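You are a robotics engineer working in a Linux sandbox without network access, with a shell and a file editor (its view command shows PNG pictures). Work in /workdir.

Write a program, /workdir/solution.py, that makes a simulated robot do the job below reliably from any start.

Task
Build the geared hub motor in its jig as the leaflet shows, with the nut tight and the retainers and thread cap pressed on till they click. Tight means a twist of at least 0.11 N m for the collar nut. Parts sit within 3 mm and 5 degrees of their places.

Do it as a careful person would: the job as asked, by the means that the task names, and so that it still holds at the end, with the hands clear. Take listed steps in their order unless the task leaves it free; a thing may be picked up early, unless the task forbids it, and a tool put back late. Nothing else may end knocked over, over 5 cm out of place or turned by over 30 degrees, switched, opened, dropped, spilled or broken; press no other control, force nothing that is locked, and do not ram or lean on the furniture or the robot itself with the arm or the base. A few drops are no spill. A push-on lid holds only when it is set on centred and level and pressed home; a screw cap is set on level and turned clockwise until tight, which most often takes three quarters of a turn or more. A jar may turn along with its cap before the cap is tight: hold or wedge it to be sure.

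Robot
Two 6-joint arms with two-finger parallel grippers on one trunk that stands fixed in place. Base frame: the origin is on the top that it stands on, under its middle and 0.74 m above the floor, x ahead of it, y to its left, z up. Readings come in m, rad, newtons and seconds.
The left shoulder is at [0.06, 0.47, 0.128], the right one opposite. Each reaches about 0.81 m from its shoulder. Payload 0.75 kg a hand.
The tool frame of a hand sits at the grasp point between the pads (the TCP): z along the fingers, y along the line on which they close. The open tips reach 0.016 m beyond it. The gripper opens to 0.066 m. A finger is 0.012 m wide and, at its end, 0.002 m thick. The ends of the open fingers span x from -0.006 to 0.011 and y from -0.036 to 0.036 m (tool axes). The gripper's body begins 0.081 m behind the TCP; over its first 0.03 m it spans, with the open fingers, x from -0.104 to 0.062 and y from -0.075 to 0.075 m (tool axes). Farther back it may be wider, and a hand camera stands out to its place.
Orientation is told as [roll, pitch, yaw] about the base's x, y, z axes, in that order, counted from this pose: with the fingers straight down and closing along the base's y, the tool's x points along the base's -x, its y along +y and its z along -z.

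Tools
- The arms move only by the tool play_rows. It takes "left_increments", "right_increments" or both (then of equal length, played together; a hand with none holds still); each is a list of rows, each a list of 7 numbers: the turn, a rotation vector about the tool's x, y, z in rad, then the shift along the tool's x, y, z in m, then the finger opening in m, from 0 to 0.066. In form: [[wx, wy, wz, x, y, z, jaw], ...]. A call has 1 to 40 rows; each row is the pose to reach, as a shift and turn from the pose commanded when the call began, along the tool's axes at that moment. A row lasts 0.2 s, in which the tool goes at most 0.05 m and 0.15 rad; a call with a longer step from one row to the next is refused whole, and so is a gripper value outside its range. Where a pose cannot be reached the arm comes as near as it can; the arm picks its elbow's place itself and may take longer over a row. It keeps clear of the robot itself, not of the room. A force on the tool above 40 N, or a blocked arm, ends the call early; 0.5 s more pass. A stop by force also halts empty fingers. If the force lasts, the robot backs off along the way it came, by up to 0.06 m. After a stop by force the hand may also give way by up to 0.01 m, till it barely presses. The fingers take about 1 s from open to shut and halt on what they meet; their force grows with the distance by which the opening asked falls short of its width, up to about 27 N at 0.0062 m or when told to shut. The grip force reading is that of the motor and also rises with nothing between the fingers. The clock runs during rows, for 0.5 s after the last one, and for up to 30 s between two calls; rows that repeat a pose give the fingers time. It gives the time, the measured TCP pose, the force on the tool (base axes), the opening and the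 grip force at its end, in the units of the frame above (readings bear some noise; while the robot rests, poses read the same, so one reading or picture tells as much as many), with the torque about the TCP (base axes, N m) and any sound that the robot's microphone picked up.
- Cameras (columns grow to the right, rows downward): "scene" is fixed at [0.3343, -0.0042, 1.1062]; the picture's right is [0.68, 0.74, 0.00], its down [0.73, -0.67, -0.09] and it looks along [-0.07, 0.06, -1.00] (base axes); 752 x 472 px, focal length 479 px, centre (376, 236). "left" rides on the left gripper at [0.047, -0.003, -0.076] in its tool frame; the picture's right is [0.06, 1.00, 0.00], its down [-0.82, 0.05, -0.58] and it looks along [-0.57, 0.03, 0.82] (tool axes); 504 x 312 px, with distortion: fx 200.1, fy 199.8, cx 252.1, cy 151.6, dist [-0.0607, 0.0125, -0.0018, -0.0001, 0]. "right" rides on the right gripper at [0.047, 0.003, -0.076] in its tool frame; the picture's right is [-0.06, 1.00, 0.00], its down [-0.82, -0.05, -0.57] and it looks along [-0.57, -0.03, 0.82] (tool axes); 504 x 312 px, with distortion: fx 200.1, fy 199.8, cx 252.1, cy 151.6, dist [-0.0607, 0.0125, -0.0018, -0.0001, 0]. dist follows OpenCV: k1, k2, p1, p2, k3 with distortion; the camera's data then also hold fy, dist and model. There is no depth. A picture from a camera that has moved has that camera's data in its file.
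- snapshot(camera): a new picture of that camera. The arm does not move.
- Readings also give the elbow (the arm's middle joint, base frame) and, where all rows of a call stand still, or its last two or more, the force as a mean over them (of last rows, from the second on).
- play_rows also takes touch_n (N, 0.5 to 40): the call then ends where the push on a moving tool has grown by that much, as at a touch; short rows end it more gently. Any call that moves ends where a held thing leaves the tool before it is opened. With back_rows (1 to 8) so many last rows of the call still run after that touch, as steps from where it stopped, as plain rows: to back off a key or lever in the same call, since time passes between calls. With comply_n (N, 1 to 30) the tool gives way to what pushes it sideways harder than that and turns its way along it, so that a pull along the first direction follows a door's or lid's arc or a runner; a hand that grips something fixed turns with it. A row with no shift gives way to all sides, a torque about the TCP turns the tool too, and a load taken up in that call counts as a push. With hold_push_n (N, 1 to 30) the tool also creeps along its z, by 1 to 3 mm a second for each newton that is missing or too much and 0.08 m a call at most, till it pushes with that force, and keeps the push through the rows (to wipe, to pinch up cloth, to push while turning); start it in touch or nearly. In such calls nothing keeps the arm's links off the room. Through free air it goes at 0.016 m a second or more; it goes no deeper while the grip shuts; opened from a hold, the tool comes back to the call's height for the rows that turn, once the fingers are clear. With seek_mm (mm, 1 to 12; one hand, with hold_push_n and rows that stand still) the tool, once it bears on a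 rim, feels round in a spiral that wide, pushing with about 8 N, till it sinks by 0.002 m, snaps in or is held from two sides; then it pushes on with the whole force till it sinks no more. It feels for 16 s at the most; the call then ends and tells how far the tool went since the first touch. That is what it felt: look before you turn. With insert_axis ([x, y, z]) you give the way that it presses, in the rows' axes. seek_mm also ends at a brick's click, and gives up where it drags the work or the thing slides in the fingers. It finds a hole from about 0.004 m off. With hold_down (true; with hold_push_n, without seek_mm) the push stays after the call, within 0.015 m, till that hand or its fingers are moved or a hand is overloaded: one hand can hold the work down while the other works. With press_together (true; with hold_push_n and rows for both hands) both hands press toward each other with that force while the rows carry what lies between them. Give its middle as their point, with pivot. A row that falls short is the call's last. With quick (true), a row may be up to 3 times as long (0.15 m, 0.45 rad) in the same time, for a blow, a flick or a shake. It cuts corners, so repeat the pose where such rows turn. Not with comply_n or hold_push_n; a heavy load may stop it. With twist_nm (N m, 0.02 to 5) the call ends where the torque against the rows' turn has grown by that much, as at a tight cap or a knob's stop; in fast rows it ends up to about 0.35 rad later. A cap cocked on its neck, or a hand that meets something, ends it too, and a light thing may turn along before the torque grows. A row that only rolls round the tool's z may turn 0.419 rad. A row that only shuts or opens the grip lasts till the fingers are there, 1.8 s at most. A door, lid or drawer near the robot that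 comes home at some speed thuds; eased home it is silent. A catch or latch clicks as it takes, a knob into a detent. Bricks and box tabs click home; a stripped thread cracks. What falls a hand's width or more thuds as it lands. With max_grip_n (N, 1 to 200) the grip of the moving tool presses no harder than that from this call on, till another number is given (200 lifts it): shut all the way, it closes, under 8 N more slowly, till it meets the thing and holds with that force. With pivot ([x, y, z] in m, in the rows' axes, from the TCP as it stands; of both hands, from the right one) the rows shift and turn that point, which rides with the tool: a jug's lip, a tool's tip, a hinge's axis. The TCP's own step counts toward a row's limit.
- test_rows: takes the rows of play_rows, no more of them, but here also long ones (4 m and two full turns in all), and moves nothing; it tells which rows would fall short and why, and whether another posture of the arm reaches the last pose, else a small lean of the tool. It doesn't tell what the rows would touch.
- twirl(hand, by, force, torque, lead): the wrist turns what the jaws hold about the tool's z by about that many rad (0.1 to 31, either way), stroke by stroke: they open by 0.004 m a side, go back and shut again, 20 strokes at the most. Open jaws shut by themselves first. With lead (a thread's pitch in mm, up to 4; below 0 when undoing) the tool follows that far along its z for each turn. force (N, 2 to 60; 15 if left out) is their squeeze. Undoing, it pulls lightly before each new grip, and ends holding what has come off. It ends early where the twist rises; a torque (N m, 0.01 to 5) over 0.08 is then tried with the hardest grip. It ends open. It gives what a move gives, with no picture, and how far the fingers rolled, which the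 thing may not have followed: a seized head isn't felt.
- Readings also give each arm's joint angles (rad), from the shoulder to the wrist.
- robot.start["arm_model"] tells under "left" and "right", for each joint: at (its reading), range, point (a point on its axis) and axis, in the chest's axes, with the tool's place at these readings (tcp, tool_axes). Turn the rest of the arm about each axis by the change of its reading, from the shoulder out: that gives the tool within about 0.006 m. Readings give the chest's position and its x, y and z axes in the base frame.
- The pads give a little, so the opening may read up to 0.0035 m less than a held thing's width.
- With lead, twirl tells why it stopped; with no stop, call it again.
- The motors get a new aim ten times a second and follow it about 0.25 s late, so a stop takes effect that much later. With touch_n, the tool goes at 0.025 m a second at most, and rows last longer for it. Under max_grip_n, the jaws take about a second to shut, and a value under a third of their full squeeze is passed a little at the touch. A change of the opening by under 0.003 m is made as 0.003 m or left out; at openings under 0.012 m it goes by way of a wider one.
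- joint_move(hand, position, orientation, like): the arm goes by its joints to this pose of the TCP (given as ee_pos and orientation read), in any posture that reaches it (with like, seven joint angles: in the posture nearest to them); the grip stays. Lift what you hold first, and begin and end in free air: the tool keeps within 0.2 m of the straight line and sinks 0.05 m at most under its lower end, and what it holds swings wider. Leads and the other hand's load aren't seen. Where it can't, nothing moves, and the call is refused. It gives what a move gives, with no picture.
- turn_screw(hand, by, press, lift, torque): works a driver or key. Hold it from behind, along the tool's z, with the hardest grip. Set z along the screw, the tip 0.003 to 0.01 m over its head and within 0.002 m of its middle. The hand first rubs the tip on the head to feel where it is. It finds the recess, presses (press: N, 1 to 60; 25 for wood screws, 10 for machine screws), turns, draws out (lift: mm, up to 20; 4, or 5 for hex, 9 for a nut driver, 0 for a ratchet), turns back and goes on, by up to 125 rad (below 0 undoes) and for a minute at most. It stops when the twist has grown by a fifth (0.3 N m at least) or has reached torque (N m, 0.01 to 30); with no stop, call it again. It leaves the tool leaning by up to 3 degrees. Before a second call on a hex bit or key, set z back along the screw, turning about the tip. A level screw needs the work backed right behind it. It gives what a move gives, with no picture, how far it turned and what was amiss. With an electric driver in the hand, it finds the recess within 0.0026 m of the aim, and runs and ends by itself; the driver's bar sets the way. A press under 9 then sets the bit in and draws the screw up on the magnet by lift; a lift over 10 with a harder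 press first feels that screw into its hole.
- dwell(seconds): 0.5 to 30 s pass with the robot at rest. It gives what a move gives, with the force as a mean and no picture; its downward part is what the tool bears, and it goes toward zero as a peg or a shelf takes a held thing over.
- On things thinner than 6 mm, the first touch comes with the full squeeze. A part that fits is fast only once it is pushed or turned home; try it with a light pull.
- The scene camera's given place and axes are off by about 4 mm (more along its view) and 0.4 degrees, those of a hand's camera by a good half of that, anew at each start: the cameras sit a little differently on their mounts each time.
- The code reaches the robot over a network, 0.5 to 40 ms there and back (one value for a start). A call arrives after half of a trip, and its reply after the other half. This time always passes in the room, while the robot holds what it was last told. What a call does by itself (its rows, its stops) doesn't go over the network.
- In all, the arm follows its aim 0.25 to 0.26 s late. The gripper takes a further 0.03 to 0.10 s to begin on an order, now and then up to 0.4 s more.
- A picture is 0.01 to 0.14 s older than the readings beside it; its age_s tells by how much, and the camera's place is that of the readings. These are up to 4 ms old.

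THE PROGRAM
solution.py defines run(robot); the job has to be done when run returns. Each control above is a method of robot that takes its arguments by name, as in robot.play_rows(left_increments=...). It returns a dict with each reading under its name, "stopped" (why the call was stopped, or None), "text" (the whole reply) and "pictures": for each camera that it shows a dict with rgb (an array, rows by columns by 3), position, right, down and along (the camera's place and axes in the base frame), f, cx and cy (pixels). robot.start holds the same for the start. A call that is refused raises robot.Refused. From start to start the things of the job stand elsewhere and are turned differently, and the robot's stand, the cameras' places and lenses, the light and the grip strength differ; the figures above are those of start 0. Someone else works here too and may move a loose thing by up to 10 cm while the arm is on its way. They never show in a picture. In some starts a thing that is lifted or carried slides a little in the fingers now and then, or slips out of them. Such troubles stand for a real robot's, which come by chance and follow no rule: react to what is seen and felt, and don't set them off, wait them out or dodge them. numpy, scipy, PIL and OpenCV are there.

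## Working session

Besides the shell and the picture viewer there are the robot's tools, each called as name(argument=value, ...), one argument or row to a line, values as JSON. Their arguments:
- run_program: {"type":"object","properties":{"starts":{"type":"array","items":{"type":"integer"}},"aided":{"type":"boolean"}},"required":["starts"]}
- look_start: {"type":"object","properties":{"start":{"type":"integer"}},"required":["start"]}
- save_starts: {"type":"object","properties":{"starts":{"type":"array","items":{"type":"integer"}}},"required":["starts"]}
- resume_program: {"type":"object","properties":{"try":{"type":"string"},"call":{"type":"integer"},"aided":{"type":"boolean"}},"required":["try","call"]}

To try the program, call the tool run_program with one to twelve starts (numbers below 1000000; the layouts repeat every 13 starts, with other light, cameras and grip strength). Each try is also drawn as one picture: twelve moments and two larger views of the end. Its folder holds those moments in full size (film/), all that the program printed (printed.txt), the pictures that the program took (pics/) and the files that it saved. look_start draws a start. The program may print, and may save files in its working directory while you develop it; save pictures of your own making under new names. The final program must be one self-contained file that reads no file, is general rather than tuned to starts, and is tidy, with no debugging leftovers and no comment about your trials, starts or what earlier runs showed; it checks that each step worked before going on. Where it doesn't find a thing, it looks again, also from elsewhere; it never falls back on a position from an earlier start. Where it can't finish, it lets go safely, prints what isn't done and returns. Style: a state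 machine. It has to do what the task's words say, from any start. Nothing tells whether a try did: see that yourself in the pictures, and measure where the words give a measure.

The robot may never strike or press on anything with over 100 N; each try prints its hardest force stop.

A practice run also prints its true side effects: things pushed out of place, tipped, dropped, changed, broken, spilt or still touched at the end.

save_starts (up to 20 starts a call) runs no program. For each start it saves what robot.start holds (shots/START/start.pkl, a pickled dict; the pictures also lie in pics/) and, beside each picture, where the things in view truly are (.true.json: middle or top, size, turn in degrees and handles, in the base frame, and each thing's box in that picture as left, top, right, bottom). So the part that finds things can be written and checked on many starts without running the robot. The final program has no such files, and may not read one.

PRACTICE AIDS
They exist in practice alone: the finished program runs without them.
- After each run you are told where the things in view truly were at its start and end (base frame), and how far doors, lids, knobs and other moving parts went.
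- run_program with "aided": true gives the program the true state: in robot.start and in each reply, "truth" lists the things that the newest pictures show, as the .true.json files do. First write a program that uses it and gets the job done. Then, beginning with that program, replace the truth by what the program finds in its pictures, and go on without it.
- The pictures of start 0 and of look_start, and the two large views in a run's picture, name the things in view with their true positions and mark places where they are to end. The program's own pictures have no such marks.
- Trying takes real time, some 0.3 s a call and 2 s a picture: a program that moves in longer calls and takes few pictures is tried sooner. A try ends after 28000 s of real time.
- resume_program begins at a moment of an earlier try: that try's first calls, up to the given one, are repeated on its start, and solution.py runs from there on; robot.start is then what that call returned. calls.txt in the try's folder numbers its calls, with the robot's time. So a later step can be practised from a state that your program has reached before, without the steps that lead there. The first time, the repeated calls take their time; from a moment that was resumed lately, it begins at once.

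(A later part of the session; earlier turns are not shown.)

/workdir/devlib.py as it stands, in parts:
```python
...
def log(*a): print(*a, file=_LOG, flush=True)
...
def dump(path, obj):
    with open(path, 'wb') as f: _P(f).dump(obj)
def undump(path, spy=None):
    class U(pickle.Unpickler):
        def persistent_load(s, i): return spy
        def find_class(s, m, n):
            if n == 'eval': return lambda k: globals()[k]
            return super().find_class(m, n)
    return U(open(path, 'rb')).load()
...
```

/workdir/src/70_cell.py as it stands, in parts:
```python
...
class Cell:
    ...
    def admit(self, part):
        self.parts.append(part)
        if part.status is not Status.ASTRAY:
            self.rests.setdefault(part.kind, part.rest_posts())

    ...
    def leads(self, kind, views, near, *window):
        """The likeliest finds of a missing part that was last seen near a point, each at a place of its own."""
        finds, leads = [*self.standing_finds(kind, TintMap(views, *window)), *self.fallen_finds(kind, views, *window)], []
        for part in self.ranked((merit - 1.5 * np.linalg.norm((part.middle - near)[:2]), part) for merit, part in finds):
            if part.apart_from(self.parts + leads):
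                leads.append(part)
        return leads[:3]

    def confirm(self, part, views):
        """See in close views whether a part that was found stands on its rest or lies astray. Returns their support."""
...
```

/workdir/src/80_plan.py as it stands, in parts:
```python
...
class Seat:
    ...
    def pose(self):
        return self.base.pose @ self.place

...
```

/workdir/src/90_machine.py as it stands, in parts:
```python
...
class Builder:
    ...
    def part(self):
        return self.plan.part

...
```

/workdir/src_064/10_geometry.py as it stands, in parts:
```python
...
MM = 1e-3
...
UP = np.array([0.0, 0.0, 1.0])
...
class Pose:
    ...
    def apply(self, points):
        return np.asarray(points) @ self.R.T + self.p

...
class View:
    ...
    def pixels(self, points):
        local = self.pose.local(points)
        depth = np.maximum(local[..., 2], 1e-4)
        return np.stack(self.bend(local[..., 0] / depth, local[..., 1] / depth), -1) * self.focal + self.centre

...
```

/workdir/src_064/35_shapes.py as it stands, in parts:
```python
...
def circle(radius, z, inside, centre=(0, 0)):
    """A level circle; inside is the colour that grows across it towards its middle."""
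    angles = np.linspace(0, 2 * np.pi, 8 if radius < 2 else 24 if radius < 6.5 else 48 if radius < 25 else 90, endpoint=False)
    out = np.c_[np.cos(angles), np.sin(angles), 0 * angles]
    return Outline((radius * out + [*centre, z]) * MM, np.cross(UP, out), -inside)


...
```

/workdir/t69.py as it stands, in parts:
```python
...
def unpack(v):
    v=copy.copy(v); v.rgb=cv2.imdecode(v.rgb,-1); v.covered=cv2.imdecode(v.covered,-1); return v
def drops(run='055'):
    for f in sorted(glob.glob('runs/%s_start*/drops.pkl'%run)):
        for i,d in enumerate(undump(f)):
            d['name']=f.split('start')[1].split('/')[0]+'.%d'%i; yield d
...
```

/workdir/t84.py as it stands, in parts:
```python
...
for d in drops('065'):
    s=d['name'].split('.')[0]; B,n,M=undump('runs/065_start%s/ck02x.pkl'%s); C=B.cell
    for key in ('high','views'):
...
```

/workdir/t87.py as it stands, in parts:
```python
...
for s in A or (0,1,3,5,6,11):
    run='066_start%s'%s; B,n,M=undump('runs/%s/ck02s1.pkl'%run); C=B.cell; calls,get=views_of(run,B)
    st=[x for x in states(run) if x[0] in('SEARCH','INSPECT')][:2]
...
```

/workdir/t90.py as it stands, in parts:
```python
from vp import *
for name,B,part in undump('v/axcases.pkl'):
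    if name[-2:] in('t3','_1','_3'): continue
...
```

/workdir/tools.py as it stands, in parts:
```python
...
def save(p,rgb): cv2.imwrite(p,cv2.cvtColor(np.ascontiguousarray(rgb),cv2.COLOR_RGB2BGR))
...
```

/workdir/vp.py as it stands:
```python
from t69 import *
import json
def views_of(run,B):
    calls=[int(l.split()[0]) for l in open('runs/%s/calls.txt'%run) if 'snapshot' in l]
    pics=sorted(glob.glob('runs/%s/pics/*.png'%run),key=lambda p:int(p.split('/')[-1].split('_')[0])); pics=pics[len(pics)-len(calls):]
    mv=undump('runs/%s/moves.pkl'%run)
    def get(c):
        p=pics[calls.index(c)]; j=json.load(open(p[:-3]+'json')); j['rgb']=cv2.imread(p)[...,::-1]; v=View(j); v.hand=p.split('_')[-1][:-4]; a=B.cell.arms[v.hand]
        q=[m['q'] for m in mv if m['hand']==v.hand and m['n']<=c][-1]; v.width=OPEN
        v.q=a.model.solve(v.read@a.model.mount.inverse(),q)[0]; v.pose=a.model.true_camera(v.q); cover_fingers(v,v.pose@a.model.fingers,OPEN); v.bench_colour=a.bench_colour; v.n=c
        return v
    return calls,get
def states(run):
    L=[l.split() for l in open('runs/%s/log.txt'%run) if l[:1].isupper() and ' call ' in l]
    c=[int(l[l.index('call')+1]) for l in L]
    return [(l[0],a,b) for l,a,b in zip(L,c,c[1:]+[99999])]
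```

run_program(
  starts=[0,1,3,4,5,6,7,8],
  aided=true,
)

```text
start 0: the program ran to its end; ended at 511 s after 235 calls; force stops 0; side effects: none; picture: runs/067_start0/film.png
truly, at the start (base frame, m): drive cover middle [0.31, -0.119, 0.009], turned 90.0 degrees; sealed bearing middle [0.157, -0.111, 0.005], turned 121.0 degrees; long axle middle [0.065, -0.235, 0.101], turned 90.0 degrees; planet carrier middle [0.295, -0.278, 0.019], turned 61.0 degrees; planet gear middle [0.158, -0.186, 0.006], turned 77.0 degrees; planet gear middle [0.198, -0.254, 0.006], turned 71.0 degrees; planet gear middle [0.101, -0.345, 0.006], turned 58.0 degrees; rotor bell middle [0.065, -0.15, 0.034], turned 90.0 degrees; small stator middle [0.3, 0.19, 0.019], turned 85.0 degrees; hub shell middle [0.013, 0.153, 0.046], turned 70.0 degrees; top cover middle [0.309, 0.307, 0.008], turned 93.0 degrees; sealed bearing middle [0.178, 0.17, 0.005], turned 122.0 degrees; dust seal middle [0.206, 0.344, 0.005], turned 107.0 degrees; brass spacer middle [0.208, 0.233, 0.007], turned 60.0 degrees; thick washer middle [0.2, 0.425, 0.016], turned 90.0 degrees; gear retainer middle [0.272, 0.124, 0.005], turned 80.0 degrees
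truly, at the end (base frame, m): drive cover middle [0.17, 0.04, 0.049], turned 105.0 degrees; sealed bearing middle [0.157, -0.111, 0.005], turned 121.0 degrees; long axle middle [0.052, -0.012, 0.01], turned -2.0 degrees; planet carrier middle [0.295, -0.278, 0.019], turned 61.0 degrees; planet gear middle [0.158, -0.186, 0.006], turned 77.0 degrees; planet gear middle [0.198, -0.254, 0.006], turned 71.0 degrees; planet gear middle [0.101, -0.345, 0.006], turned 58.0 degrees; rotor bell middle [0.065, -0.15, 0.034], turned 90.0 degrees; small stator middle [0.3, 0.19, 0.019], turned 85.0 degrees; hub shell middle [0.013, 0.153, 0.046], turned 70.0 degrees; top cover middle [0.309, 0.307, 0.008], turned 93.0 degrees; sealed bearing middle [0.17, 0.04, 0.055], turned 123.0 degrees; dust seal middle [0.206, 0.344, 0.005], turned 107.0 degrees; brass spacer middle [0.208, 0.233, 0.007], turned 60.0 degrees; thick washer middle [0.2, 0.425, 0.016], turned 90.0 degrees; gear retainer middle [0.272, 0.124, 0.005], turned 80.0 degrees
Stopped: the axle lies where no arm can take it. Not fitted: axle.
calls 235 real 817 cpu 134 mem 346 2DROP 2reco 2sear 2insp 2sear 2inspx3 2sear 2inspx2

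start 1: the program ran to its end; ended at 584 s after 261 calls; force stops 0; side effects: none; picture: runs/067_start1/film.png
truly, at the start (base frame, m): drive cover middle [0.277, -0.144, 0.009], turned 92.0 degrees; sealed bearing middle [0.056, -0.065, 0.005], turned 90.0 degrees; long axle middle [0.065, -0.235, 0.101], turned 90.0 degrees; planet carrier middle [0.315, -0.28, 0.019], turned 111.0 degrees; planet gear middle [0.159, -0.161, 0.006], turned 62.0 degrees; planet gear middle [0.172, -0.229, 0.006], turned 60.0 degrees; planet gear middle [0.125, -0.311, 0.006], turned 98.0 degrees; rotor bell middle [0.065, -0.15, 0.034], turned 90.0 degrees; small stator middle [0.32, 0.188, 0.019], turned 105.0 degrees; hub shell middle [0.035, 0.194, 0.046], turned 72.0 degrees; top cover middle [0.303, 0.323, 0.008], turned 88.0 degrees; sealed bearing middle [0.169, 0.23, 0.005], turned 123.0 degrees; dust seal middle [0.168, 0.371, 0.005], turned 100.0 degrees; brass spacer middle [0.108, 0.358, 0.007], turned 97.0 degrees; thick washer middle [0.2, 0.425, 0.016], turned 90.0 degrees; gear retainer middle [0.361, 0.022, 0.005], turned 87.0 degrees
truly, at the end (base frame, m): drive cover middle [0.17, 0.04, 0.049], turned 108.0 degrees; sealed bearing middle [0.17, 0.04, 0.055], turned 105.0 degrees; long axle middle [0.053, -0.006, 0.008], turned -172.0 degrees; planet carrier middle [0.315, -0.28, 0.019], turned 111.0 degrees; planet gear middle [0.159, -0.161, 0.006], turned 62.0 degrees; planet gear middle [0.172, -0.229, 0.006], turned 60.0 degrees; planet gear middle [0.125, -0.311, 0.006], turned 98.0 degrees; rotor bell middle [0.065, -0.15, 0.034], turned 90.0 degrees; small stator middle [0.32, 0.188, 0.019], turned 105.0 degrees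; hub shell middle [0.035, 0.194, 0.046], turned 72.0 degrees; top cover middle [0.303, 0.323, 0.008], turned 88.0 degrees; sealed bearing middle [0.169, 0.23, 0.005], turned 123.0 degrees; dust seal middle [0.168, 0.371, 0.005], turned 100.0 degrees; brass spacer middle [0.108, 0.358, 0.007], turned 97.0 degrees; thick washer middle [0.2, 0.425, 0.016], turned 90.0 degrees; gear retainer middle [0.361, 0.022, 0.005], turned 87.0 degrees
Stopped: the axle was not where it should be. Not fitted: axle.
calls 261 real 849 cpu 131 mem 356 2DROP 2reco 2sear 2insp 2sear 2inspx3 2sear 2insp 2gras:s_did_not_get_the_axlex3 2reco

start 3: the program ran to its end; ended at 449 s after 221 calls; force stops 0; side effects: none; picture: runs/067_start3/film.png
truly, at the start (base frame, m): drive cover middle [0.299, -0.14, 0.009], turned 96.0 degrees; sealed bearing middle [0.156, -0.081, 0.005], turned 109.0 degrees; long axle middle [0.065, -0.235, 0.101], turned 90.0 degrees; planet carrier middle [0.324, -0.304, 0.019], turned 101.0 degrees; planet gear middle [0.154, -0.163, 0.006], turned 94.0 degrees; planet gear middle [0.146, -0.247, 0.006], turned 104.0 degrees; planet gear middle [0.068, -0.314, 0.006], turned 81.0 degrees; rotor bell middle [0.065, -0.15, 0.034], turned 90.0 degrees; small stator middle [0.317, 0.183, 0.019], turned 77.0 degrees; hub shell middle [0.022, 0.229, 0.046], turned 85.0 degrees; top cover middle [0.312, 0.321, 0.008], turned 98.0 degrees; sealed bearing middle [0.144, 0.219, 0.005], turned 106.0 degrees; dust seal middle [0.146, 0.283, 0.005], turned 85.0 degrees; brass spacer middle [0.125, 0.337, 0.007], turned 74.0 degrees; thick washer middle [0.2, 0.425, 0.016], turned 90.0 degrees; gear retainer middle [0.362, 0.026, 0.005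], turned 109.0 degrees
truly, at the end (base frame, m): drive cover middle [0.17, 0.04, 0.049], turned 126.0 degrees; sealed bearing middle [0.157, -0.082, 0.005], turned 109.0 degrees; long axle middle [0.054, -0.089, 0.008], turned -76.0 degrees; planet carrier middle [0.324, -0.304, 0.019], turned 101.0 degrees; planet gear middle [0.154, -0.163, 0.006], turned 94.0 degrees; planet gear middle [0.146, -0.247, 0.006], turned 104.0 degrees; planet gear middle [0.068, -0.314, 0.006], turned 81.0 degrees; rotor bell middle [0.065, -0.151, 0.034], turned 92.0 degrees; small stator middle [0.317, 0.183, 0.019], turned 77.0 degrees; hub shell middle [0.022, 0.229, 0.046], turned 85.0 degrees; top cover middle [0.312, 0.321, 0.008], turned 98.0 degrees; sealed bearing middle [0.17, 0.04, 0.055], turned 90.0 degrees; dust seal middle [0.146, 0.283, 0.005], turned 85.0 degrees; brass spacer middle [0.125, 0.337, 0.007], turned 74.0 degrees; thick washer middle [0.2, 0.425, 0.016], turned 90.0 degrees; gear retainer middle [0.362, 0.026, 0.005], turned 109.0 degrees
Stopped: the axle lies where no arm can take it. Not fitted: axle.
calls 221 real 752 cpu 125 mem 360 2DROP 2reco 2sear 2insp 2sear 2inspx3 2sear 2inspx3

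start 4: the program ran to its end; ended at 488 s after 230 calls; force stops 0; side effects: none; picture: runs/067_start4/film.png
truly, at the start (base frame, m): drive cover middle [0.329, -0.217, 0.009], turned 87.0 degrees; sealed bearing middle [0.236, -0.151, 0.005], turned 96.0 degrees; long axle middle [0.115, -0.285, 0.101], turned 90.0 degrees; planet carrier middle [0.343, -0.372, 0.019], turned 64.0 degrees; planet gear middle [0.22, -0.225, 0.006], turned 122.0 degrees; planet gear middle [0.228, -0.288, 0.006], turned 83.0 degrees; planet gear middle [0.169, -0.387, 0.006], turned 82.0 degrees; rotor bell middle [0.115, -0.2, 0.034], turned 90.0 degrees; small stator middle [0.352, 0.104, 0.019], turned 89.0 degrees; hub shell middle [0.062, 0.16, 0.046], turned 95.0 degrees; top cover middle [0.351, 0.282, 0.008], turned 102.0 degrees; sealed bearing middle [0.269, 0.111, 0.005], turned 87.0 degrees; dust seal middle [0.105, 0.3, 0.005], turned 91.0 degrees; brass spacer middle [0.204, 0.165, 0.007], turned 83.0 degrees; thick washer middle [0.25, 0.375, 0.016], turned 90.0 degrees; gear retainer middle [0.332, -0.094, 0.005], turned 76.0 degrees
truly, at the end (base frame, m): drive cover middle [0.22, -0.01, 0.049], turned 116.0 degrees; sealed bearing middle [0.22, -0.01, 0.055], turned 111.0 degrees; long axle middle [0.209, -0.135, 0.012], turned 160.0 degrees; planet carrier middle [0.343, -0.372, 0.019], turned 64.0 degrees; planet gear middle [0.229, -0.228, 0.006], turned 125.0 degrees; planet gear middle [0.228, -0.288, 0.006], turned 83.0 degrees; planet gear middle [0.169, -0.387, 0.006], turned 82.0 degrees; rotor bell middle [0.115, -0.2, 0.034], turned 89.0 degrees; small stator middle [0.352, 0.104, 0.019], turned 89.0 degrees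; hub shell middle [0.062, 0.16, 0.046], turned 95.0 degrees; top cover middle [0.351, 0.282, 0.008], turned 102.0 degrees; sealed bearing middle [0.269, 0.111, 0.005], turned 87.0 degrees; dust seal middle [0.105, 0.3, 0.005], turned 91.0 degrees; brass spacer middle [0.204, 0.165, 0.007], turned 83.0 degrees; thick washer middle [0.25, 0.375, 0.016], turned 90.0 degrees; gear retainer middle [0.332, -0.094, 0.005], turned 76.0 degrees
Stopped: the axle lies where no arm can take it. Not fitted: axle.
calls 230 real 753 cpu 122 mem 376 2DROP 2reco 2sear 2inspx2 2sear 2insp 2sear 2inspx3

start 5: the program ran to its end; ended at 579 s after 271 calls; force stops 0; side effects: none; picture: runs/067_start5/film.png
truly, at the start (base frame, m): drive cover middle [0.311, -0.124, 0.009], turned 79.0 degrees; planet carrier middle [0.342, -0.267, 0.019], turned 90.0 degrees; planet gear middle [0.183, -0.151, 0.006], turned 57.0 degrees; planet gear middle [0.18, -0.22, 0.006], turned 120.0 degrees; planet gear middle [0.229, -0.298, 0.006], turned 70.0 degrees; rotor bell middle [0.065, -0.15, 0.034], turned 90.0 degrees; small stator middle [0.317, 0.181, 0.019], turned 103.0 degrees; hub shell middle [0.047, 0.225, 0.046], turned 108.0 degrees; top cover middle [0.296, 0.323, 0.008], turned 83.0 degrees; sealed bearing middle [0.187, 0.223, 0.005], turned 108.0 degrees; dust seal middle [0.17, 0.368, 0.005], turned 86.0 degrees; brass spacer middle [0.179, 0.281, 0.007], turned 95.0 degrees; thick washer middle [0.2, 0.425, 0.016], turned 90.0 degrees; gear retainer middle [0.219, -0.1, 0.005], turned 93.0 degrees; gear retainer middle [0.347, 0.105, 0.005], turned 54.0 degrees; gear retainer middle [0.294, 0.108, 0.005], turned 104.0 degrees
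truly, at the end (base frame, m): drive cover middle [0.17, 0.04, 0.049], turned 94.0 degrees; sealed bearing middle [0.159, -0.073, 0.005], turned 90.0 degrees; long axle middle [0.175, 0.165, 0.032], turned -157.0 degrees; planet carrier middle [0.342, -0.267, 0.019], turned 90.0 degrees; planet gear middle [0.242, -0.222, 0.006], turned 68.0 degrees; planet gear middle [0.18, -0.22, 0.006], turned 120.0 degrees; planet gear middle [0.229, -0.298, 0.006], turned 70.0 degrees; rotor bell middle [0.065, -0.15, 0.034], turned 90.0 degrees; small stator middle [0.317, 0.181, 0.019], turned 103.0 degrees; hub shell middle [0.047, 0.225, 0.046], turned 108.0 degrees; top cover middle [0.296, 0.323, 0.008], turned 83.0 degrees; sealed bearing middle [0.17, 0.04, 0.055], turned 78.0 degrees; dust seal middle [0.17, 0.368, 0.005], turned 86.0 degrees; brass spacer middle [0.179, 0.281, 0.007], turned 95.0 degrees; thick washer middle [0.2, 0.425, 0.016], turned 90.0 degrees; gear retainer middle [0.285, -0.162, 0.005], turned -55.0 degrees
Stopped: the axle lies where no arm can take it. Not fitted: axle.
calls 271 real 879 cpu 136 mem 373 2DROP 2reco 2sear 2insp 2checx2 2sear 2inspx3 2sear 2insp

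start 6: the program ran to its end; ended at 386 s after 218 calls; force stops 0; side effects: none; picture: runs/067_start6/film.png
truly, at the start (base frame, m): drive cover middle [0.288, -0.176, 0.009], turned 98.0 degrees; sealed bearing middle [0.155, -0.162, 0.005], turned 82.0 degrees; long axle middle [0.065, -0.285, 0.101], turned 90.0 degrees; planet carrier middle [0.301, -0.304, 0.019], turned 87.0 degrees; planet gear middle [0.18, -0.222, 0.006], turned 87.0 degrees; planet gear middle [0.215, -0.283, 0.006], turned 80.0 degrees; planet gear middle [0.249, -0.391, 0.006], turned 109.0 degrees; rotor bell middle [0.065, -0.2, 0.034], turned 90.0 degrees; small stator middle [0.322, 0.105, 0.019], turned 84.0 degrees; hub shell middle [0.006, 0.179, 0.046], turned 71.0 degrees; top cover middle [0.279, 0.258, 0.008], turned 93.0 degrees; sealed bearing middle [0.19, 0.134, 0.005], turned 63.0 degrees; dust seal middle [0.181, 0.232, 0.005], turned 108.0 degrees; brass spacer middle [0.041, 0.308, 0.007], turned 81.0 degrees; thick washer middle [0.2, 0.375, 0.016], turned 90.0 degrees; gear retainer middle [0.305, -0.056, 0.005], turned 86.0 degrees
truly, at the end (base frame, m): drive cover middle [0.17, -0.01, 0.049], turned 128.0 degrees; sealed bearing middle [0.17, -0.01, 0.055], turned 97.0 degrees; long axle middle [-0.013, -0.129, 0.008], turned 163.0 degrees; planet carrier middle [0.301, -0.304, 0.019], turned 87.0 degrees; planet gear middle [0.18, -0.222, 0.006], turned 87.0 degrees; planet gear middle [0.215, -0.283, 0.006], turned 80.0 degrees; planet gear middle [0.249, -0.391, 0.006], turned 109.0 degrees; rotor bell middle [0.065, -0.201, 0.034], turned 89.0 degrees; small stator middle [0.322, 0.105, 0.019], turned 84.0 degrees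; hub shell middle [0.006, 0.179, 0.046], turned 71.0 degrees; top cover middle [0.279, 0.258, 0.008], turned 93.0 degrees; sealed bearing middle [0.19, 0.134, 0.005], turned 63.0 degrees; dust seal middle [0.181, 0.232, 0.005], turned 108.0 degrees; brass spacer middle [0.041, 0.308, 0.007], turned 81.0 degrees; thick washer middle [0.2, 0.375, 0.016], turned 90.0 degrees; gear retainer middle [0.305, -0.056, 0.005], turned 86.0 degrees
Stopped: the axle slipped out of the fingers. Not fitted: axle.
calls 218 real 693 cpu 116 mem 344 2DROP 2reco 2sear 2insp 2reacx13

start 7: the program ran to its end; ended at 859 s after 561 calls; force stops 0; side effects: none; picture: runs/067_start7/film.png
truly, at the start (base frame, m): drive cover middle [0.291, -0.172, 0.009], turned 78.0 degrees; sealed bearing middle [0.142, -0.071, 0.005], turned 87.0 degrees; long axle middle [0.065, -0.235, 0.101], turned 90.0 degrees; planet carrier middle [0.306, -0.302, 0.019], turned 90.0 degrees; planet gear middle [0.172, -0.134, 0.006], turned 104.0 degrees; planet gear middle [0.172, -0.21, 0.006], turned 113.0 degrees; planet gear middle [0.166, -0.296, 0.006], turned 130.0 degrees; rotor bell middle [0.065, -0.15, 0.034], turned 90.0 degrees; small stator middle [0.33, 0.154, 0.019], turned 89.0 degrees; hub shell middle [0.016, 0.147, 0.046], turned 76.0 degrees; top cover middle [0.32, 0.304, 0.008], turned 91.0 degrees; sealed bearing middle [0.176, 0.157, 0.005], turned 98.0 degrees; dust seal middle [0.178, 0.266, 0.005], turned 57.0 degrees; brass spacer middle [-0.005, 0.325, 0.007], turned 118.0 degrees; thick washer middle [0.2, 0.425, 0.016], turned 90.0 degrees; gear retainer middle [0.329, -0.071, 0.005], turned 123.0 degrees
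truly, at the end (base frame, m): drive cover middle [0.17, 0.04, 0.049], turned 108.0 degrees; sealed bearing middle [0.142, -0.071, 0.005], turned 87.0 degrees; long axle middle [0.169, 0.04, 0.105], turned 84.0 degrees; planet carrier middle [0.306, -0.302, 0.019], turned 90.0 degrees; planet gear middle [0.186, -0.146, 0.006], turned 100.0 degrees; planet gear middle [0.172, -0.21, 0.006], turned 113.0 degrees; planet gear middle [0.166, -0.296, 0.006], turned 130.0 degrees; rotor bell middle [0.065, -0.151, 0.034], turned 90.0 degrees; small stator middle [0.33, 0.154, 0.019], turned 89.0 degrees; hub shell middle [0.016, 0.147, 0.046], turned 76.0 degrees; top cover middle [0.32, 0.304, 0.008], turned 91.0 degrees; sealed bearing middle [0.17, 0.04, 0.055], turned 97.0 degrees; dust seal middle [0.178, 0.266, 0.005], turned 57.0 degrees; brass spacer middle [-0.005, 0.325, 0.007], turned 118.0 degrees; thick washer middle [0.2, 0.425, 0.016], turned 90.0 degrees; gear retainer middle [0.329, -0.071, 0.005], turned 123.0 degrees
The hub motor is built.
calls 561 real 1260 cpu 134 mem 357 2DROP 2reco 2sear 2insp 2insex6 2set_ 2insex7

start 8: the program ran to its end; ended at 561 s after 259 calls; force stops 0; side effects: none; picture: runs/067_start8/film.png
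truly, at the start (base frame, m): drive cover middle [0.302, -0.142, 0.009], turned 74.0 degrees; sealed bearing middle [0.176, -0.073, 0.005], turned 85.0 degrees; long axle middle [0.065, -0.235, 0.101], turned 90.0 degrees; planet carrier middle [0.281, -0.313, 0.019], turned 76.0 degrees; planet gear middle [0.171, -0.174, 0.006], turned 105.0 degrees; planet gear middle [0.154, -0.251, 0.006], turned 78.0 degrees; planet gear middle [0.156, -0.31, 0.006], turned 86.0 degrees; rotor bell middle [0.065, -0.15, 0.034], turned 90.0 degrees; small stator middle [0.296, 0.191, 0.019], turned 98.0 degrees; hub shell middle [-0.007, 0.168, 0.046], turned 90.0 degrees; top cover middle [0.304, 0.332, 0.008], turned 87.0 degrees; sealed bearing middle [0.158, 0.227, 0.005], turned 122.0 degrees; dust seal middle [0.173, 0.303, 0.005], turned 117.0 degrees; brass spacer middle [0.059, 0.305, 0.007], turned 59.0 degrees; thick washer middle [0.2, 0.425, 0.016], turned 90.0 degrees; gear retainer middle [0.335, -0.019, 0.005], turned 50.0 degrees
truly, at the end (base frame, m): drive cover middle [0.17, 0.04, 0.049], turned 89.0 degrees; sealed bearing middle [0.176, -0.073, 0.005], turned 85.0 degrees; long axle middle [0.06, 0.077, 0.008], turned -5.0 degrees; planet carrier middle [0.281, -0.313, 0.019], turned 76.0 degrees; planet gear middle [0.171, -0.174, 0.006], turned 105.0 degrees; planet gear middle [0.154, -0.251, 0.006], turned 78.0 degrees; planet gear middle [0.156, -0.31, 0.006], turned 86.0 degrees; rotor bell middle [0.065, -0.15, 0.034], turned 90.0 degrees; small stator middle [0.296, 0.191, 0.019], turned 98.0 degrees; hub shell middle [-0.008, 0.168, 0.046], turned 90.0 degrees; top cover middle [0.304, 0.332, 0.008], turned 87.0 degrees; sealed bearing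 middle [0.17, 0.04, 0.055], turned 106.0 degrees; dust seal middle [0.173, 0.303, 0.005], turned 117.0 degrees; brass spacer middle [0.059, 0.305, 0.007], turned 59.0 degrees; thick washer middle [0.2, 0.425, 0.016], turned 90.0 degrees; gear retainer middle [0.351, -0.026, 0.005], turned 56.0 degrees
Stopped: the axle lies where no arm can take it. Not fitted: axle.
calls 259 real 849 cpu 130 mem 347 2DROP 2reco 2sear 2insp 2checx2 2sear 2insp 2sear 2inspx3
```

```bash
cd /workdir && for s in 5 8 7; do echo == $s; sed -n '/DROP/,$p' runs/067_start$s/log.txt | sed -n '/plan /,$p' | grep -v "look " | cut -c1-170 | head -24; done; sed -n '/DROP/,$p' runs/067_start7/log.txt | grep -v -E "look |fit " | sed -n '45,125p' | cut -c1-100
```

```text
== 5
  plan right to bearing m3.2 at [ 225. -203.    9.] lean 10 twist -9 -> 13
REACH 2 axle call 168 t 0 real 670
GRASP 2 axle call 170 t 0 real 673
      171 tip [120.7 119.3  23.8] F [0.3 0.7 1.9] T 0.00 w 28.1 
      172 tip [120.5 119.9   1.5] F [-0.3  0.6  1.6] T 0.00 w 28.1 
      173 tip [121.2 118.9   1.1] F [1.  0.3 1.2] T -0.03 w 28.1 
      174 tip [121.6 118.7   1.2] F [1.8 1.6 0.1] T 0.02 w 11.6 
    fit axle s0.24 at [ 223.4 -201.6    8.6] d [-1.3  1.3  0. ] [-0.2  0.4  0. ] tilt 91.4 ERR [-2.   3.4 -1.7] tilt 91
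      176 tip [120.7 119.8 204.4] F [-2.9 -2.7 -3.4] T 0.03 w 11.6 
      177 part [ 171.8 -123.3   39.5] tilt 0.1 F [-2.9 -4.2 -3.4] T 0.01 w 11.2 
CARRY 2 axle call 177 t 389 real 688
    fit axle s0.40 at [349.5 -92.7  39.4] d [ 4.3 -9.3  0. ] [-3.2 -1.4  0. ] tilt 3.5 ERR [ 35.8  31.3 -15.7] tilt 39
    fit axle s0.37 at [349.7 -93.1  35.8] d [ 4.4 -9.7  0.3] [-3.3 -1.4 -0.2] tilt 3.6 ERR [ 36.   31.2 -19.4] tilt 39
    fit axle s0.60 at [408.3 -17.5  40.7] d [63.  65.9  1.3] [ 22.  -21.    0.1] tilt 30.3 ERR [ 64.3  67.3 -27. ] tilt 39
ALIGN 2 axle call 180 t 400 real 702
    fit axle s0.37 at [181.4  46.   71.6] d [7.7 6.7 0.2] [ 2.1 -2.3  0. ] tilt 2.9 ERR [  4.3 -64.3 -70.6] tilt 69
    fit axle s0.38 at [182.   45.6  67.5] d [8.4 6.2 0.2] [ 1.9 -2.5 -0. ] tilt 3.0 ERR [  4.5 -64.5 -74.6] tilt 69
    fit axle s0.31 at [174.8  27.1  70.7] d [  1.1 -12.3  -0.7] [-4.5 -0.3 -0. ] tilt 4.6 ERR [  0.9 -72.6 -71.6] tilt 69
      182 part [-0.6  0.4 61.5] tilt 0.2 F [-2.2 -4.9 -4.9] T -0.06 w 11.2 
      183 part [-1.1  0.4 61.5] tilt 0.2 F [-0.7 -3.9 -4.3] T -0.03 w 11.2 
      184 part [ 0.  -0.3 62.9] tilt 0.2 F [-2.6 -4.9 -5.3] T -0.02 w 11.2 
INSERT 2 axle call 184 t 403 real 706
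      185 part [ 0.7  1.8 61.2] tilt 0.4 F [-0.6 -2.1 -2. ] T 0.00 w 11.2 
      186 part [-1.1 -0.4 57.4] tilt 0.2 F [ 1.1  0.6 -0.4] T -0.05 w 11.2 
== 8
  plan right to bearing m3.1 at [ 290. -148.   10.] lean 20 twist 9 -> 12
REACH 2 axle call 173 t 0 real 686
GRASP 2 axle call 175 t 0 real 688
      176 tip [ 66.8 156.8  24.2] F [-1.6 -4.2  0.3] T 0.03 w 28.2 
      177 tip [ 66.1 156.4   3.8] F [-0.1  0.5  1.4] T 0.01 w 28.2 
      178 tip [ 66.7 155.5   2. ] F [-1.9 -0.8  1.4] T 0.00 w 28.2 
      179 tip [ 66.4 155.1   3. ] F [-1.9 -3.3  2.2] T 0.01 w 11.5 
    fit axle s0.34 at [ 288.  -147.5   10.3] d [-2.1  0.9  0. ] [-0.4  0.4  0. ] tilt 92.6 ERR [-2.1  2.2 -1.9] tilt 91
      181 tip [ 68.9 154.3 209.4] F [-3.8 -6.3 -4.5] T 0.01 w 11.5 
      182 part [180.1 -30.4  39.4] tilt 0.2 F [-3.5 -5.9 -3.8] T 0.01 w 11.2 
CARRY 2 axle call 182 t 414 real 706
    fit axle s0.39 at [364.4   4.3  39.7] d [ 8.  -3.7  0.2] [-1.3 -2.6 -0.1] tilt 2.8 ERR [ 22.4  41.8 -18.4] tilt 37
    fit axle s0.39 at [365.3   4.8  31.4] d [ 8.9 -3.2 -0.1] [-0.9 -2.9 -0.1] tilt 2.9 ERR [ 22.9  41.8 -26.7] tilt 37
    fit axle s0.44 at [358.8  -5.8  42.5] d [  2.4 -13.8   3. ] [-3.9 -1.1  0.3] tilt 4.1 ERR [ 19.3  36.1 -15.7] tilt 37
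ALIGN 2 axle call 185 t 420 real 713
    fit axle s0.44 at [175.3  28.2  72.2] d [ -0.8 -10.9  -0. ] [-3.6  0.3  0. ] tilt 3.4 ERR [  2.7  43.2 -19. ] tilt 37
    fit axle s0.45 at [175.5  30.5  62.4] d [-0.1 -8.6  0.1] [-2.8  0.2 -0.8] tilt 2.7 ERR [  2.7  44.3 -28.7] tilt 37
    fit axle s0.44 at [175.2  27.5  74.1] d [ -0.9 -11.7   1.8] [-3.9  0.3  0.2] tilt 3.7 ERR [  2.7  42.9 -17.1] tilt 37
      187 part [-0.3  1.  63.7] tilt 0.1 F [ 1.3  5.  -0.5] T 0.01 w 11.2 
      188 part [ 0.8  1.  63.6] tilt 0.1 F [ 0.8  2.2 -1.2] T -0.01 w 11.2 
      189 part [ 0.7  0.4 63. ] tilt 0.0 F [1.9 4.8 0.1] T -0.04 w 11.2 
      190 part [ 0.7  0.4 63. ] tilt 0.0 F [ 0.4  4.5 -1.6] T -0.02 w 11.2 
      191 part [-0.6 -0.4 63. ] tilt 0.4 F [ 0.6  1.2 -2.2] T -0.02 w 11.2 
INSERT 2 axle call 191 t 424 real 723
== 7
  plan right to bearing m3.1 at [ 114. -184.   14.] lean 10 twist -21 -> 11
REACH 2 axle call 177 t 0 real 670
GRASP 2 axle call 179 t 0 real 672
      180 tip [116.2 123.4  26.7] F [-0.8  1.   1.4] T -0.02 w 28.0 
      181 tip [116.5 123.5   1.9] F [0.4 1.  0.8] T -0.02 w 28.0 
      182 tip [115.  124.4   1.4] F [0.8 1.2 3.3] T 0.02 w 11.6 
    fit axle s0.35 at [ 115.  -184.9   13.6] d [ 1.  -0.9  0. ] [-0.1 -0.3 -0. ] tilt 92.5 ERR [ 1.8 -2.   1.5] tilt 91
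      184 tip [113.6 125.2 204.7] F [ 0.4  0.6 -3.9] T 0.01 w 11.6 
      185 part [ 63.8 -97.2  41.4] tilt 0.2 F [ 0.3  0.1 -4. ] T 0.01 w 11.2 
CARRY 2 axle call 185 t 418 real 689
    fit axle s0.70 at [219.6 -67.3  40.8] d [-8.5 -9.4 -0.4] [-3.3  3.  -0. ] tilt 4.3 ERR [-1.7 -0.7  7.6] tilt 5
    fit axle s0.84 at [220.7 -66.5  35.4] d [-7.4 -8.6  0.1] [-3.1  2.7 -0.1] tilt 4.0 ERR [-1.  -0.1  2.1] tilt 5
    fit axle s0.87 at [220.7 -66.8  33.4] d [-7.5 -8.9 -7.8] [-3.6  3.1 -0.3] tilt 4.6 ERR [-0.4  0.4  0.1] tilt 5
ALIGN 2 axle call 188 t 424 real 697
    fit axle s0.85 at [163.9  38.1  72. ] d [-0.   0.4 -0.2] [ 0.  -0.   0.1] tilt 0.2 ERR [-0.6 -1.3  2. ] tilt 1
    fit axle s0.89 at [164.2  41.7  62.5] d [0.4 4.  0.3] [ 1.2 -0.1  0. ] tilt 1.0 ERR [-0.5  0.4 -7.5] tilt 1
    fit axle s0.89 at [164.1  38.1  69.3] d [ 0.2  0.4 -2.8] [-0.7 -0.1  0.1] tilt 0.9 ERR [-0.5 -0.1 -0.7] tilt 1
      190 part [ 1.  -1.  61.8] tilt 0.3 F [1.8 7.4 1.7] T -0.03 w 11.2 
      191 part [ 0.1  1.1 62.3] tilt 0.1 F [-0.4  4.2  0.1] T -0.06 w 11.2 
      192 part [ 0.1  0.5 62.2] tilt 0.1 F [ 1.3  4.6 -0.7] T -0.03 w 11.2 
INSERT 2 axle call 192 t 428 real 702
      193 part [-0.4 -0.4 60.3] tilt 0.3 F [1.4 6.3 0.8] T 0.01 w 11.2 
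      194 part [ 0.1  0.5 57.7] tilt 0.1 F [2.  6.9 1.1] T 0.03 w 11.2 
      195 part [ 0.1  0.1 56.7] tilt 0.1 F [2.3 7.6 1. ] T 0.06 w 11.2 
      211 part [ 0.6  0.1 39.4] tilt 0.1 F [2.  6.5 0.9] T 0.00 w 11.2 
      212 part [-0.1  0.2 37.8] tilt 0.1 F [1.9 6.8 0.9] T 0.00 w 11.2 
      213 part [ 0.5  0.2 37.5] tilt 0.0 F [0.2 7.  1.1] T 0.01 w 11.2 
      214 part [ 0.3  0.  37.5] tilt 0.1 F [1.8 6.9 0.6] T 0.00 w 11.2 
      215 part [ 0.4  1.2 37.4] tilt 0.4 F [-0.5 -1.6  5.3] T -0.02 w 11.2 
      216 part [ 0.7  1.7 37.1] tilt 0.4 F [-0.4 -1.4  3. ] T -0.04 w 11.2 
      217 part [ 1.1  2.  37.1] tilt 0.5 F [-2.  -2.8  3.7] T -0.02 w 11.2 
      218 part [ 0.9  2.4 37.1] tilt 0.5 F [-1.2 -3.6  3.3] T -0.05 w 11.2 
      219 part [ 1.1  2.6 37.1] tilt 0.6 F [0.1 0.5 5.5] T -0.04 w 11.2 
      220 part [ 1.   2.4 37.1] tilt 0.5 F [0.9 1.5 6.1] T -0.01 w 11.2 
      221 part [ 0.8  1.8 37. ] tilt 0.4 F [-1.5 -4.   2.6] T -0.06 w 11.2 
      222 part [ 0.6  2.  37. ] tilt 0.5 F [-1.9 -4.4  2.3] T -0.08 w 11.2 
      223 part [ 0.6  2.3 37. ] tilt 0.6 F [-1.5 -3.1  2.9] T -0.07 w 11.2 
      224 part [ 0.6  1.7 37.1] tilt 0.4 F [-1.7 -5.2  2.1] T -0.05 w 11.2 
      225 part [ 0.4  1.9 37. ] tilt 0.3 F [-2.1 -4.7  1.6] T -0.06 w 11.2 
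      226 part [ 0.3  1.6 36.9] tilt 0.3 F [-2.  -4.5  1.5] T -0.07 w 11.2 
      227 part [ 0.1  1.4 37.1] tilt 0.4 F [1.9 6.1 5.9] T 0.11 w 11.2 
      228 part [ 0.5  1.4 37.1] tilt 0.5 F [1.3 6.  6.6] T 0.05 w 11.2 
      229 part [ 0.2  1.2 37.1] tilt 0.4 F [1.1 5.3 5.8] T 0.07 w 11.2 
      230 part [ 0.3  1.1 37.2] tilt 0.2 F [2.3 5.8 6.6] T 0.04 w 11.2 
      231 part [ 0.4  1.4 37. ] tilt 0.5 F [1.3 4.8 5.8] T 0.00 w 11.2 
      232 part [ 0.2  0.7 37. ] tilt 0.4 F [2.1 6.1 6.2] T 0.03 w 11.2 
      233 part [ 0.9  0.1 37.1] tilt 0.2 F [1.4 5.7 5.5] T 0.06 w 11.2 
      234 part [ 1.1  0.1 37.1] tilt 0.2 F [0.7 6.3 5.8] T 0.04 w 11.2 
      235 part [ 0.6 -0.3 37.1] tilt 0.2 F [1.6 4.6 6.7] T 0.04 w 11.2 
      236 part [ 0.4 -0.5 36.9] tilt 0.2 F [1.7 4.7 6. ] T 0.02 w 11.2 
      237 part [ 0.7  2.2 37. ] tilt 0.4 F [ 0.5  2.2 12.3] T 0.02 w 11.0 
      238 part [ 1.2  1.9 37.2] tilt 0.6 F [0.8 3.8 4.5] T 0.03 w 11.0 
      239 part [ 1.   1.6 37. ] tilt 0.4 F [ 0.4 -0.1 12.3] T 0.08 w 11.0 
      240 part [ 1.   1.4 36.9] tilt 0.4 F [-0.1 -0.2 10.1] T 0.03 w 11.0 
      241 part [ 1.3  2.1 37. ] tilt 0.4 F [0.9 1.3 8.6] T 0.01 w 11.0 
      242 part [ 1.6  2.2 36.9] tilt 0.5 F [0.6 1.8 8.4] T 0.03 w 11.0 
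      243 part [ 1.6  0.6 36.9] tilt 0.1 F [-0.5 -1.8  2.1] T 0.03 w 11.0 
      244 part [ 1.8  1.1 36.7] tilt 0.3 F [0.1 0.3 5.1] T 0.05 w 11.0 
      245 part [ 1.9  0.9 36.5] tilt 0.2 F [-0.4 -3.4  1.9] T 0.02 w 11.0 
      246 part [ 1.9  1.4 36.4] tilt 0.4 F [ 1.1 -1.3  3.7] T 0.00 w 11.0 
      247 part [ 1.7  1.2 36.4] tilt 0.2 F [-0.3 -4.5  0.4] T 0.01 w 11.0 
      248 part [ 2.2  1.5 36.5] tilt 0.4 F [-0.1 -5.7  1.2] T 0.04 w 11.0 
      249 part [ 1.5  0.9 36.4] tilt 0.5 F [0.8 2.7 4.6] T -0.05 w 11.0 
      250 part [ 1.7  1.1 36.4] tilt 0.3 F [0.  1.4 8.9] T -0.04 w 11.0 
      251 part [ 1.8  1.1 36.6] tilt 0.3 F [0.7 4.3 5. ] T -0.06 w 11.0 
      252 part [ 1.2  1.  36.8] tilt 0.5 F [0.3 5.5 6.1] T -0.06 w 11.2 
      253 part [ 1.1 -0.  36.9] tilt 0.2 F [ 0.9 -1.5  8.1] T -0.04 w 11.2 
      254 part [ 1.1 -0.1 36.9] tilt 0.1 F [-0.6 -2.   8. ] T -0.05 w 11.2 
      255 part [ 1.   1.4 37. ] tilt 0.4 F [1.7 3.5 7.3] T -0.03 w 11.2 
      256 part [ 0.7  1.1 36.9] tilt 0.4 F [-1.6 -3.4  5.8] T -0.06 w 11.2 
      257 part [ 1.   0.2 36.9] tilt 0.1 F [-0.3 -3.5  5.8] T -0.07 w 11.2 
      258 part [ 0.9  0.5 36.9] tilt 0.2 F [-1.3 -3.1  5.8] T 0.00 w 11.2 
      259 part [ 0.9  0.7 36.8] tilt 0.2 F [-1.  -2.6  5.5] T -0.07 w 11.2 
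      260 part [ 1.1  0.8 46.4] tilt 0.2 F [-0.8 -6.  -4.9] T -0.01 w 11.2 
ALIGN 2 axle call 260 t 506 real 834
      262 part [ 0.2 -0.1 41.9] tilt 0.0 F [1.8 7.4 1. ] T 0.01 w 11.2 
      263 part [ 0.4  0.5 41.9] tilt 0.1 F [ 0.1  1.8 -1.5] T -0.02 w 11.2 
      264 part [ 0.8 -0.9 42.8] tilt 0.4 F [-1.  -0.1 -2.5] T 0.01 w 11.2 
      265 part [ 1.  -0.1 42.9] tilt 0.3 F [ 1.1  4.  -0.4] T 0.01 w 11.2 
INSERT 2 axle call 265 t 510 real 842
      266 part [ 1.   0.6 40.4] tilt 0.1 F [-1.8 -3.5 -2.8] T -0.01 w 11.2 
      267 part [ 1.1  0.5 38.3] tilt 0.1 F [0.7 3.6 0. ] T 0.02 w 11.2 
      268 part [ 0.9  0.1 36.9] tilt 0.1 F [2.3 6.6 0.9] T 0.00 w 11.2 
      269 part [ 0.8  0.  36.9] tilt 0.1 F [1.5 6.1 1.5] T 0.03 w 11.2 
      270 part [ 1.   3.  36.9] tilt 0.7 F [0.5 4.2 7.6] T -0.03 w 11.2 
      271 part [ 1.4  1.1 46.1] tilt 0.4 F [-0.9 -5.4 -4.2] T 0.05 w 11.2 
ALIGN 2 axle call 271 t 517 real 853
      273 part [ 0.4 -0.3 40.3] tilt 0.2 F [2.2 7.6 0.5] T -0.01 w 11.2 
      274 part [ 0.3  0.1 39.8] tilt 0.2 F [ 0.4  2.2 -2.7] T 0.02 w 11.2 
      275 part [-0.   0.1 39.8] tilt 0.1 F [ 1.2  3.3 -1.5] T -0.02 w 11.2 
      276 part [-0.   0.1 39.8] tilt 0.1 F [1.3 6.2 0.3] T 0.00 w 11.2 
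      277 part [-0.   0.1 39.8] tilt 0.1 F [ 0.6  5.1 -0.6] T -0.01 w 11.2 
INSERT 2 axle call 277 t 522 real 861
      278 part [-0.6  0.2 36.5] tilt 0.1 F [0.6 1.3 3. ] T 0.01 w 11.2 
      279 part [-0.8  0.4 36.5] tilt 0.1 F [0.9 4.9 1. ] T -0.02 w 11.2 
      280 part [-0.4  1.3 36.5] tilt 0.4 F [0.2 1.7 1.9] T 0.01 w 11.2 
      281 part [-0.5  0.5 36.6] tilt 0.3 F [-0.6 -4.2  1.7] T 0.04 w 11.2 
      282 part [-0.8  0.9 36.6] tilt 0.3 F [-0.7  1.   8.7] T 0.03 w 11.2 
      283 part [-0.7  3.4 36.4] tilt 0.6 F [-1.9 -3.3  4.2] T -0.07 w 11.2 
      284 part [-1.1  2.8 36.5] tilt 0.6 F [-0.7 -3.7  3.8] T -0.03 w 11.2 
      285 part [-0.7  2.9 36.5] tilt 0.5 F [-1.2 -4.1  2.4] T -0.06 w 11.2 
      286 part [-1.3  3.3 36.3] tilt 0.6 F [-1.5 -2.9  2.8] T 0.00 w 11.2 
      287 part [-1.6  3.5 36.3] tilt 0.6 F [-1.4 -3.7  3.5] T -0.02 w 11.2 
      288 part [-1.7  3.2 36.3] tilt 0.5 F [-1.9 -3.5  3.4] T -0.04 w 11.2 
      289 part [-1.9  3.2 36.3] tilt 0.6 F [-1.3 -3.4  2.5] T -0.08 w 11.2 
```

```bash
cd /workdir
sed -n '/^def best_fit/,/^def /p;/^def freedom/,/^def /p' src/30_edges.py | head -60; sed -n '/^def gaps(/,/^def /p' src/40_space.py; cat > t88.py <<'E'
from vp import *
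import re
cases=[]
for run in ['066_start%d'%s for s in (1,3,5,6,11)]+['067_start%d'%s for s in (0,1,3,4,5,6,7,8)]:
    B,n,M=undump('runs/%s/ck02s1.pkl'%run); calls,get=views_of(run,B)
    st=[x for x in states(run) if x[0] in('SEARCH','INSPECT')][:2]
    V=[get(c) for c in calls if st[0][1]<c<=st[0][2]]; W=[get(c) for c in calls if st[1][1]<c<=st[1][2]]
    l=[l for l in open('runs/%s/log.txt'%run) if "truth [('long" in l][0]; t=eval(l.split('truth ')[1])[0]
    cases.append((run.replace('start',''),B,V,W,B.lost.pose.p*[1,1,.4],M.apply(t[1])))
for d in drops('065'):
    s=d['name'].split('.')[0]; B,n,M=undump('runs/065_start%s/ck02x.pkl'%s)
    if d['truth']['tilt']>40: cases.append(('065_'+s,B,[unpack(v) for v in d['views']],[unpack(v) for v in d['close']],d['at'],d['truth']['centre']))
for c in cases: c[1].cell.bench.views=[]
dump('v/axcases.pkl',cases)
E
python t88.py; cat > t89.py <<'E'
from vp import *
T=[]
for name,B,V,W,p,c in undump('v/axcases.pkl'):
    C=B.cell; L=C.leads('axle',V,p,p[:2]-.18,p[:2]+.18); part=L[0]; e0=np.round((part.middle-c)*1e3); C.admit(part); s=C.confirm(part,W)
    print(name,len(L),e0,'s%.2f'%s,np.round((part.middle-c)*1e3),np.round(part.pose.p*1e3),np.round(part.top*1e3))
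    v=W[1]; im=v.rgb.copy()
    for z in (0,49,160,186): cv2.circle(im,tuple(np.int32(v.pixels(part.pose.apply(UP*z*MM)[None])[0])),3,(255,0,255),1)
    T.append(im[::-1,::-1][90:,130:380])
while len(T)%5: T.append(T[0]*0)
save('v/a.png',np.vstack([np.hstack(T[i:i+5]) for i in range(0,len(T),5)]))
E
python t89.py
```

```text
def best_fit(views, outline_of, guesses, freedom, tries=600):
    """The best of the fits that begin at the most promising ones of many poses round the guesses."""
    amounts = np.random.default_rng(0).normal(0, 1.2, (tries, freedom.shape[1])) * (np.arange(tries) > 0)[:, None]
    merits = np.array([edge_merits(views, outline_of, guess, amounts @ freedom.T) for guess in guesses])
    merits -= 0.006 * (amounts ** 2).sum(1)
    fits = []
    for _ in range(4):
        n, best = np.unravel_index(merits.argmax(), merits.shape)
        fits.append(Fit(views, outline_of, guesses[n], freedom, (2.5, 1.5, 1.5), amounts[best]))
        merits[n, np.linalg.norm(amounts - amounts[best], axis=1) < 0.5] = -np.inf
    return max(fits, key=lambda fit: fit.merit)


def freedom(shift, twist=(0, 0, 0), axes=np.eye(3), lever=(0, 0, 0)):
def freedom(shift, twist=(0, 0, 0), axes=np.eye(3), lever=(0, 0, 0)):
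    """Likely shifts along and turns about the given axes, as steps of a pose that lies a lever off the pivot."""
    steps = np.kron(np.eye(2), axes) * np.r_[shift, twist]
    steps[:3] += np.cross(steps[3:].T, lever).T
    return steps[:, steps.any(0)]


FINGER_EDGES = np.array([[[14.22, 12.04, -8], [9.89, 3.34, 13]],
                         [[7, 0, 15.9], [1.5, 0, 15.7]],
                         [[-1.34, 0.23, 13], [-13.44, 3.57, -20]]]) * MM


FINGER_BLOCKS = np.array([[[9.3, 0, 16], [9.3, 2.2, 16], [0, 0, 16], [0, 2.2, 16],
                           [20, 5, -40], [20, 24, -40], [-22, 5, -42], [-22, 24, -42]],
                          [[24, 6, -37], [24, 25, -37], [27, 7, -50], [27, 26, -50],
                           [18, 7, -68], [18, 27, -68], [-24, 6, -56], [-24, 26, -56]]]) * MM


def cover_fingers(view, hand, width):
def gaps(cloud, pose, posts):
    """For each ball that rides on a pose, its gap to the bench or the nearest post."""
    x, y, z = pose.apply(cloud[:, :3]).T.astype(np.float32)
    reach = np.hypot(x - x.mean(), y - y.mean()).max() + 0.045
    near = posts[(posts[:, 2] > z.min() - 0.045) & (gaps_aside(x.mean(), y.mean(), posts)[:, 0] < reach)].astype(np.float32)
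    aside, above = gaps_aside(x, y, near), z - near[:, 2:3]
    apart = np.where((aside > 0) & (above > 0), np.hypot(aside, above), np.maximum(aside, above))
    return np.minimum(z, apart.min(0, initial=1)) - cloud[:, 3]


def hand_at(point, R, tip=TIP):
066_1 3 [ 3.  2. -4.] s0.45 [  2. -13.  -2.] [50. 61.  3.] [  59. -125.   13.]
066_3 3 [2. 0. 4.] s0.62 [2. 0. 4.] [ 103. -150.   65.] [177.  20.  72.]
066_5 1 [ 1. -0.  1.] s0.64 [1. 0. 0.] [ 54. -92.  12.] [63. 94.  4.]
066_6 3 [-1. -2.  4.] s0.72 [-2. -1.  1.] [ 159. -202.   15.] [ 59. -45.   4.]
066_11 2 [ 1.  0. -0.] s0.78 [ 2. -0.  0.] [  35. -120.   14.] [71. 62.  2.]
067_0 2 [ 2.  1. -1.] s0.65 [ 2.  1. -1.] [  53. -105.   16.] [52. 80.  1.]
067_1 3 [ 2.  2. -2.] s0.69 [ 1. -1.  1.] [ 73. -97.  11.] [37. 85.  7.]
067_3 3 [ 0.  1. -3.] s0.61 [ 1. -1. -1.] [150. -69.  11.] [ -30. -115.    3.]
067_4 2 [-40.  91.  19.] s0.09 [-59.  96.  66.] [108. -28. 165.] [173. -51.  -8.]
067_5 1 [ 2.  0. -1.] s0.81 [-0.  2. -1.] [ 225. -203.    7.] [356. -71.   7.]
067_6 3 [ 4.  1. -3.] s0.70 [ 4. -0. -3.] [ -46. -214.    7.] [ 27. -43.   4.]
067_7 3 [-2.  3.  2.] s0.70 [ 1. -1.  1.] [ 114. -184.   12.] [242. -49.   5.]
067_8 2 [ 1. -2. -1.] s0.82 [ 0. -1.  1.] [ 292. -151.   14.] [359.  22.   5.]
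065_1 3 [ 3.  0. -2.] s0.69 [ 2. -0. -1.] [  54. -130.   90.] [210. -78.   2.]
065_11 1 [ 4.  1. -4.] s0.68 [ 2.  1. -2.] [  27. -103.    9.] [78. 75.  2.]
065_3 3 [-1. -1.  1.] s0.62 [-2.  0. -2.] [ 41. -73.   4.] [ 219. -128.    8.]
065_4 2 [-4. -1.  1.] s0.84 [-3. -0.  0.] [ 186. -255.    8.] [ 202. -440.    8.]
065_5 1 [0. 0. 0.] s0.67 [1. 1. 2.] [ 57. -77.  15.] [ 56. 108.   6.]
065_6 3 [-1. -1.  0.] s0.82 [-2. -1.  1.] [ 167. -190.   15.] [ 52. -44.   4.]
```

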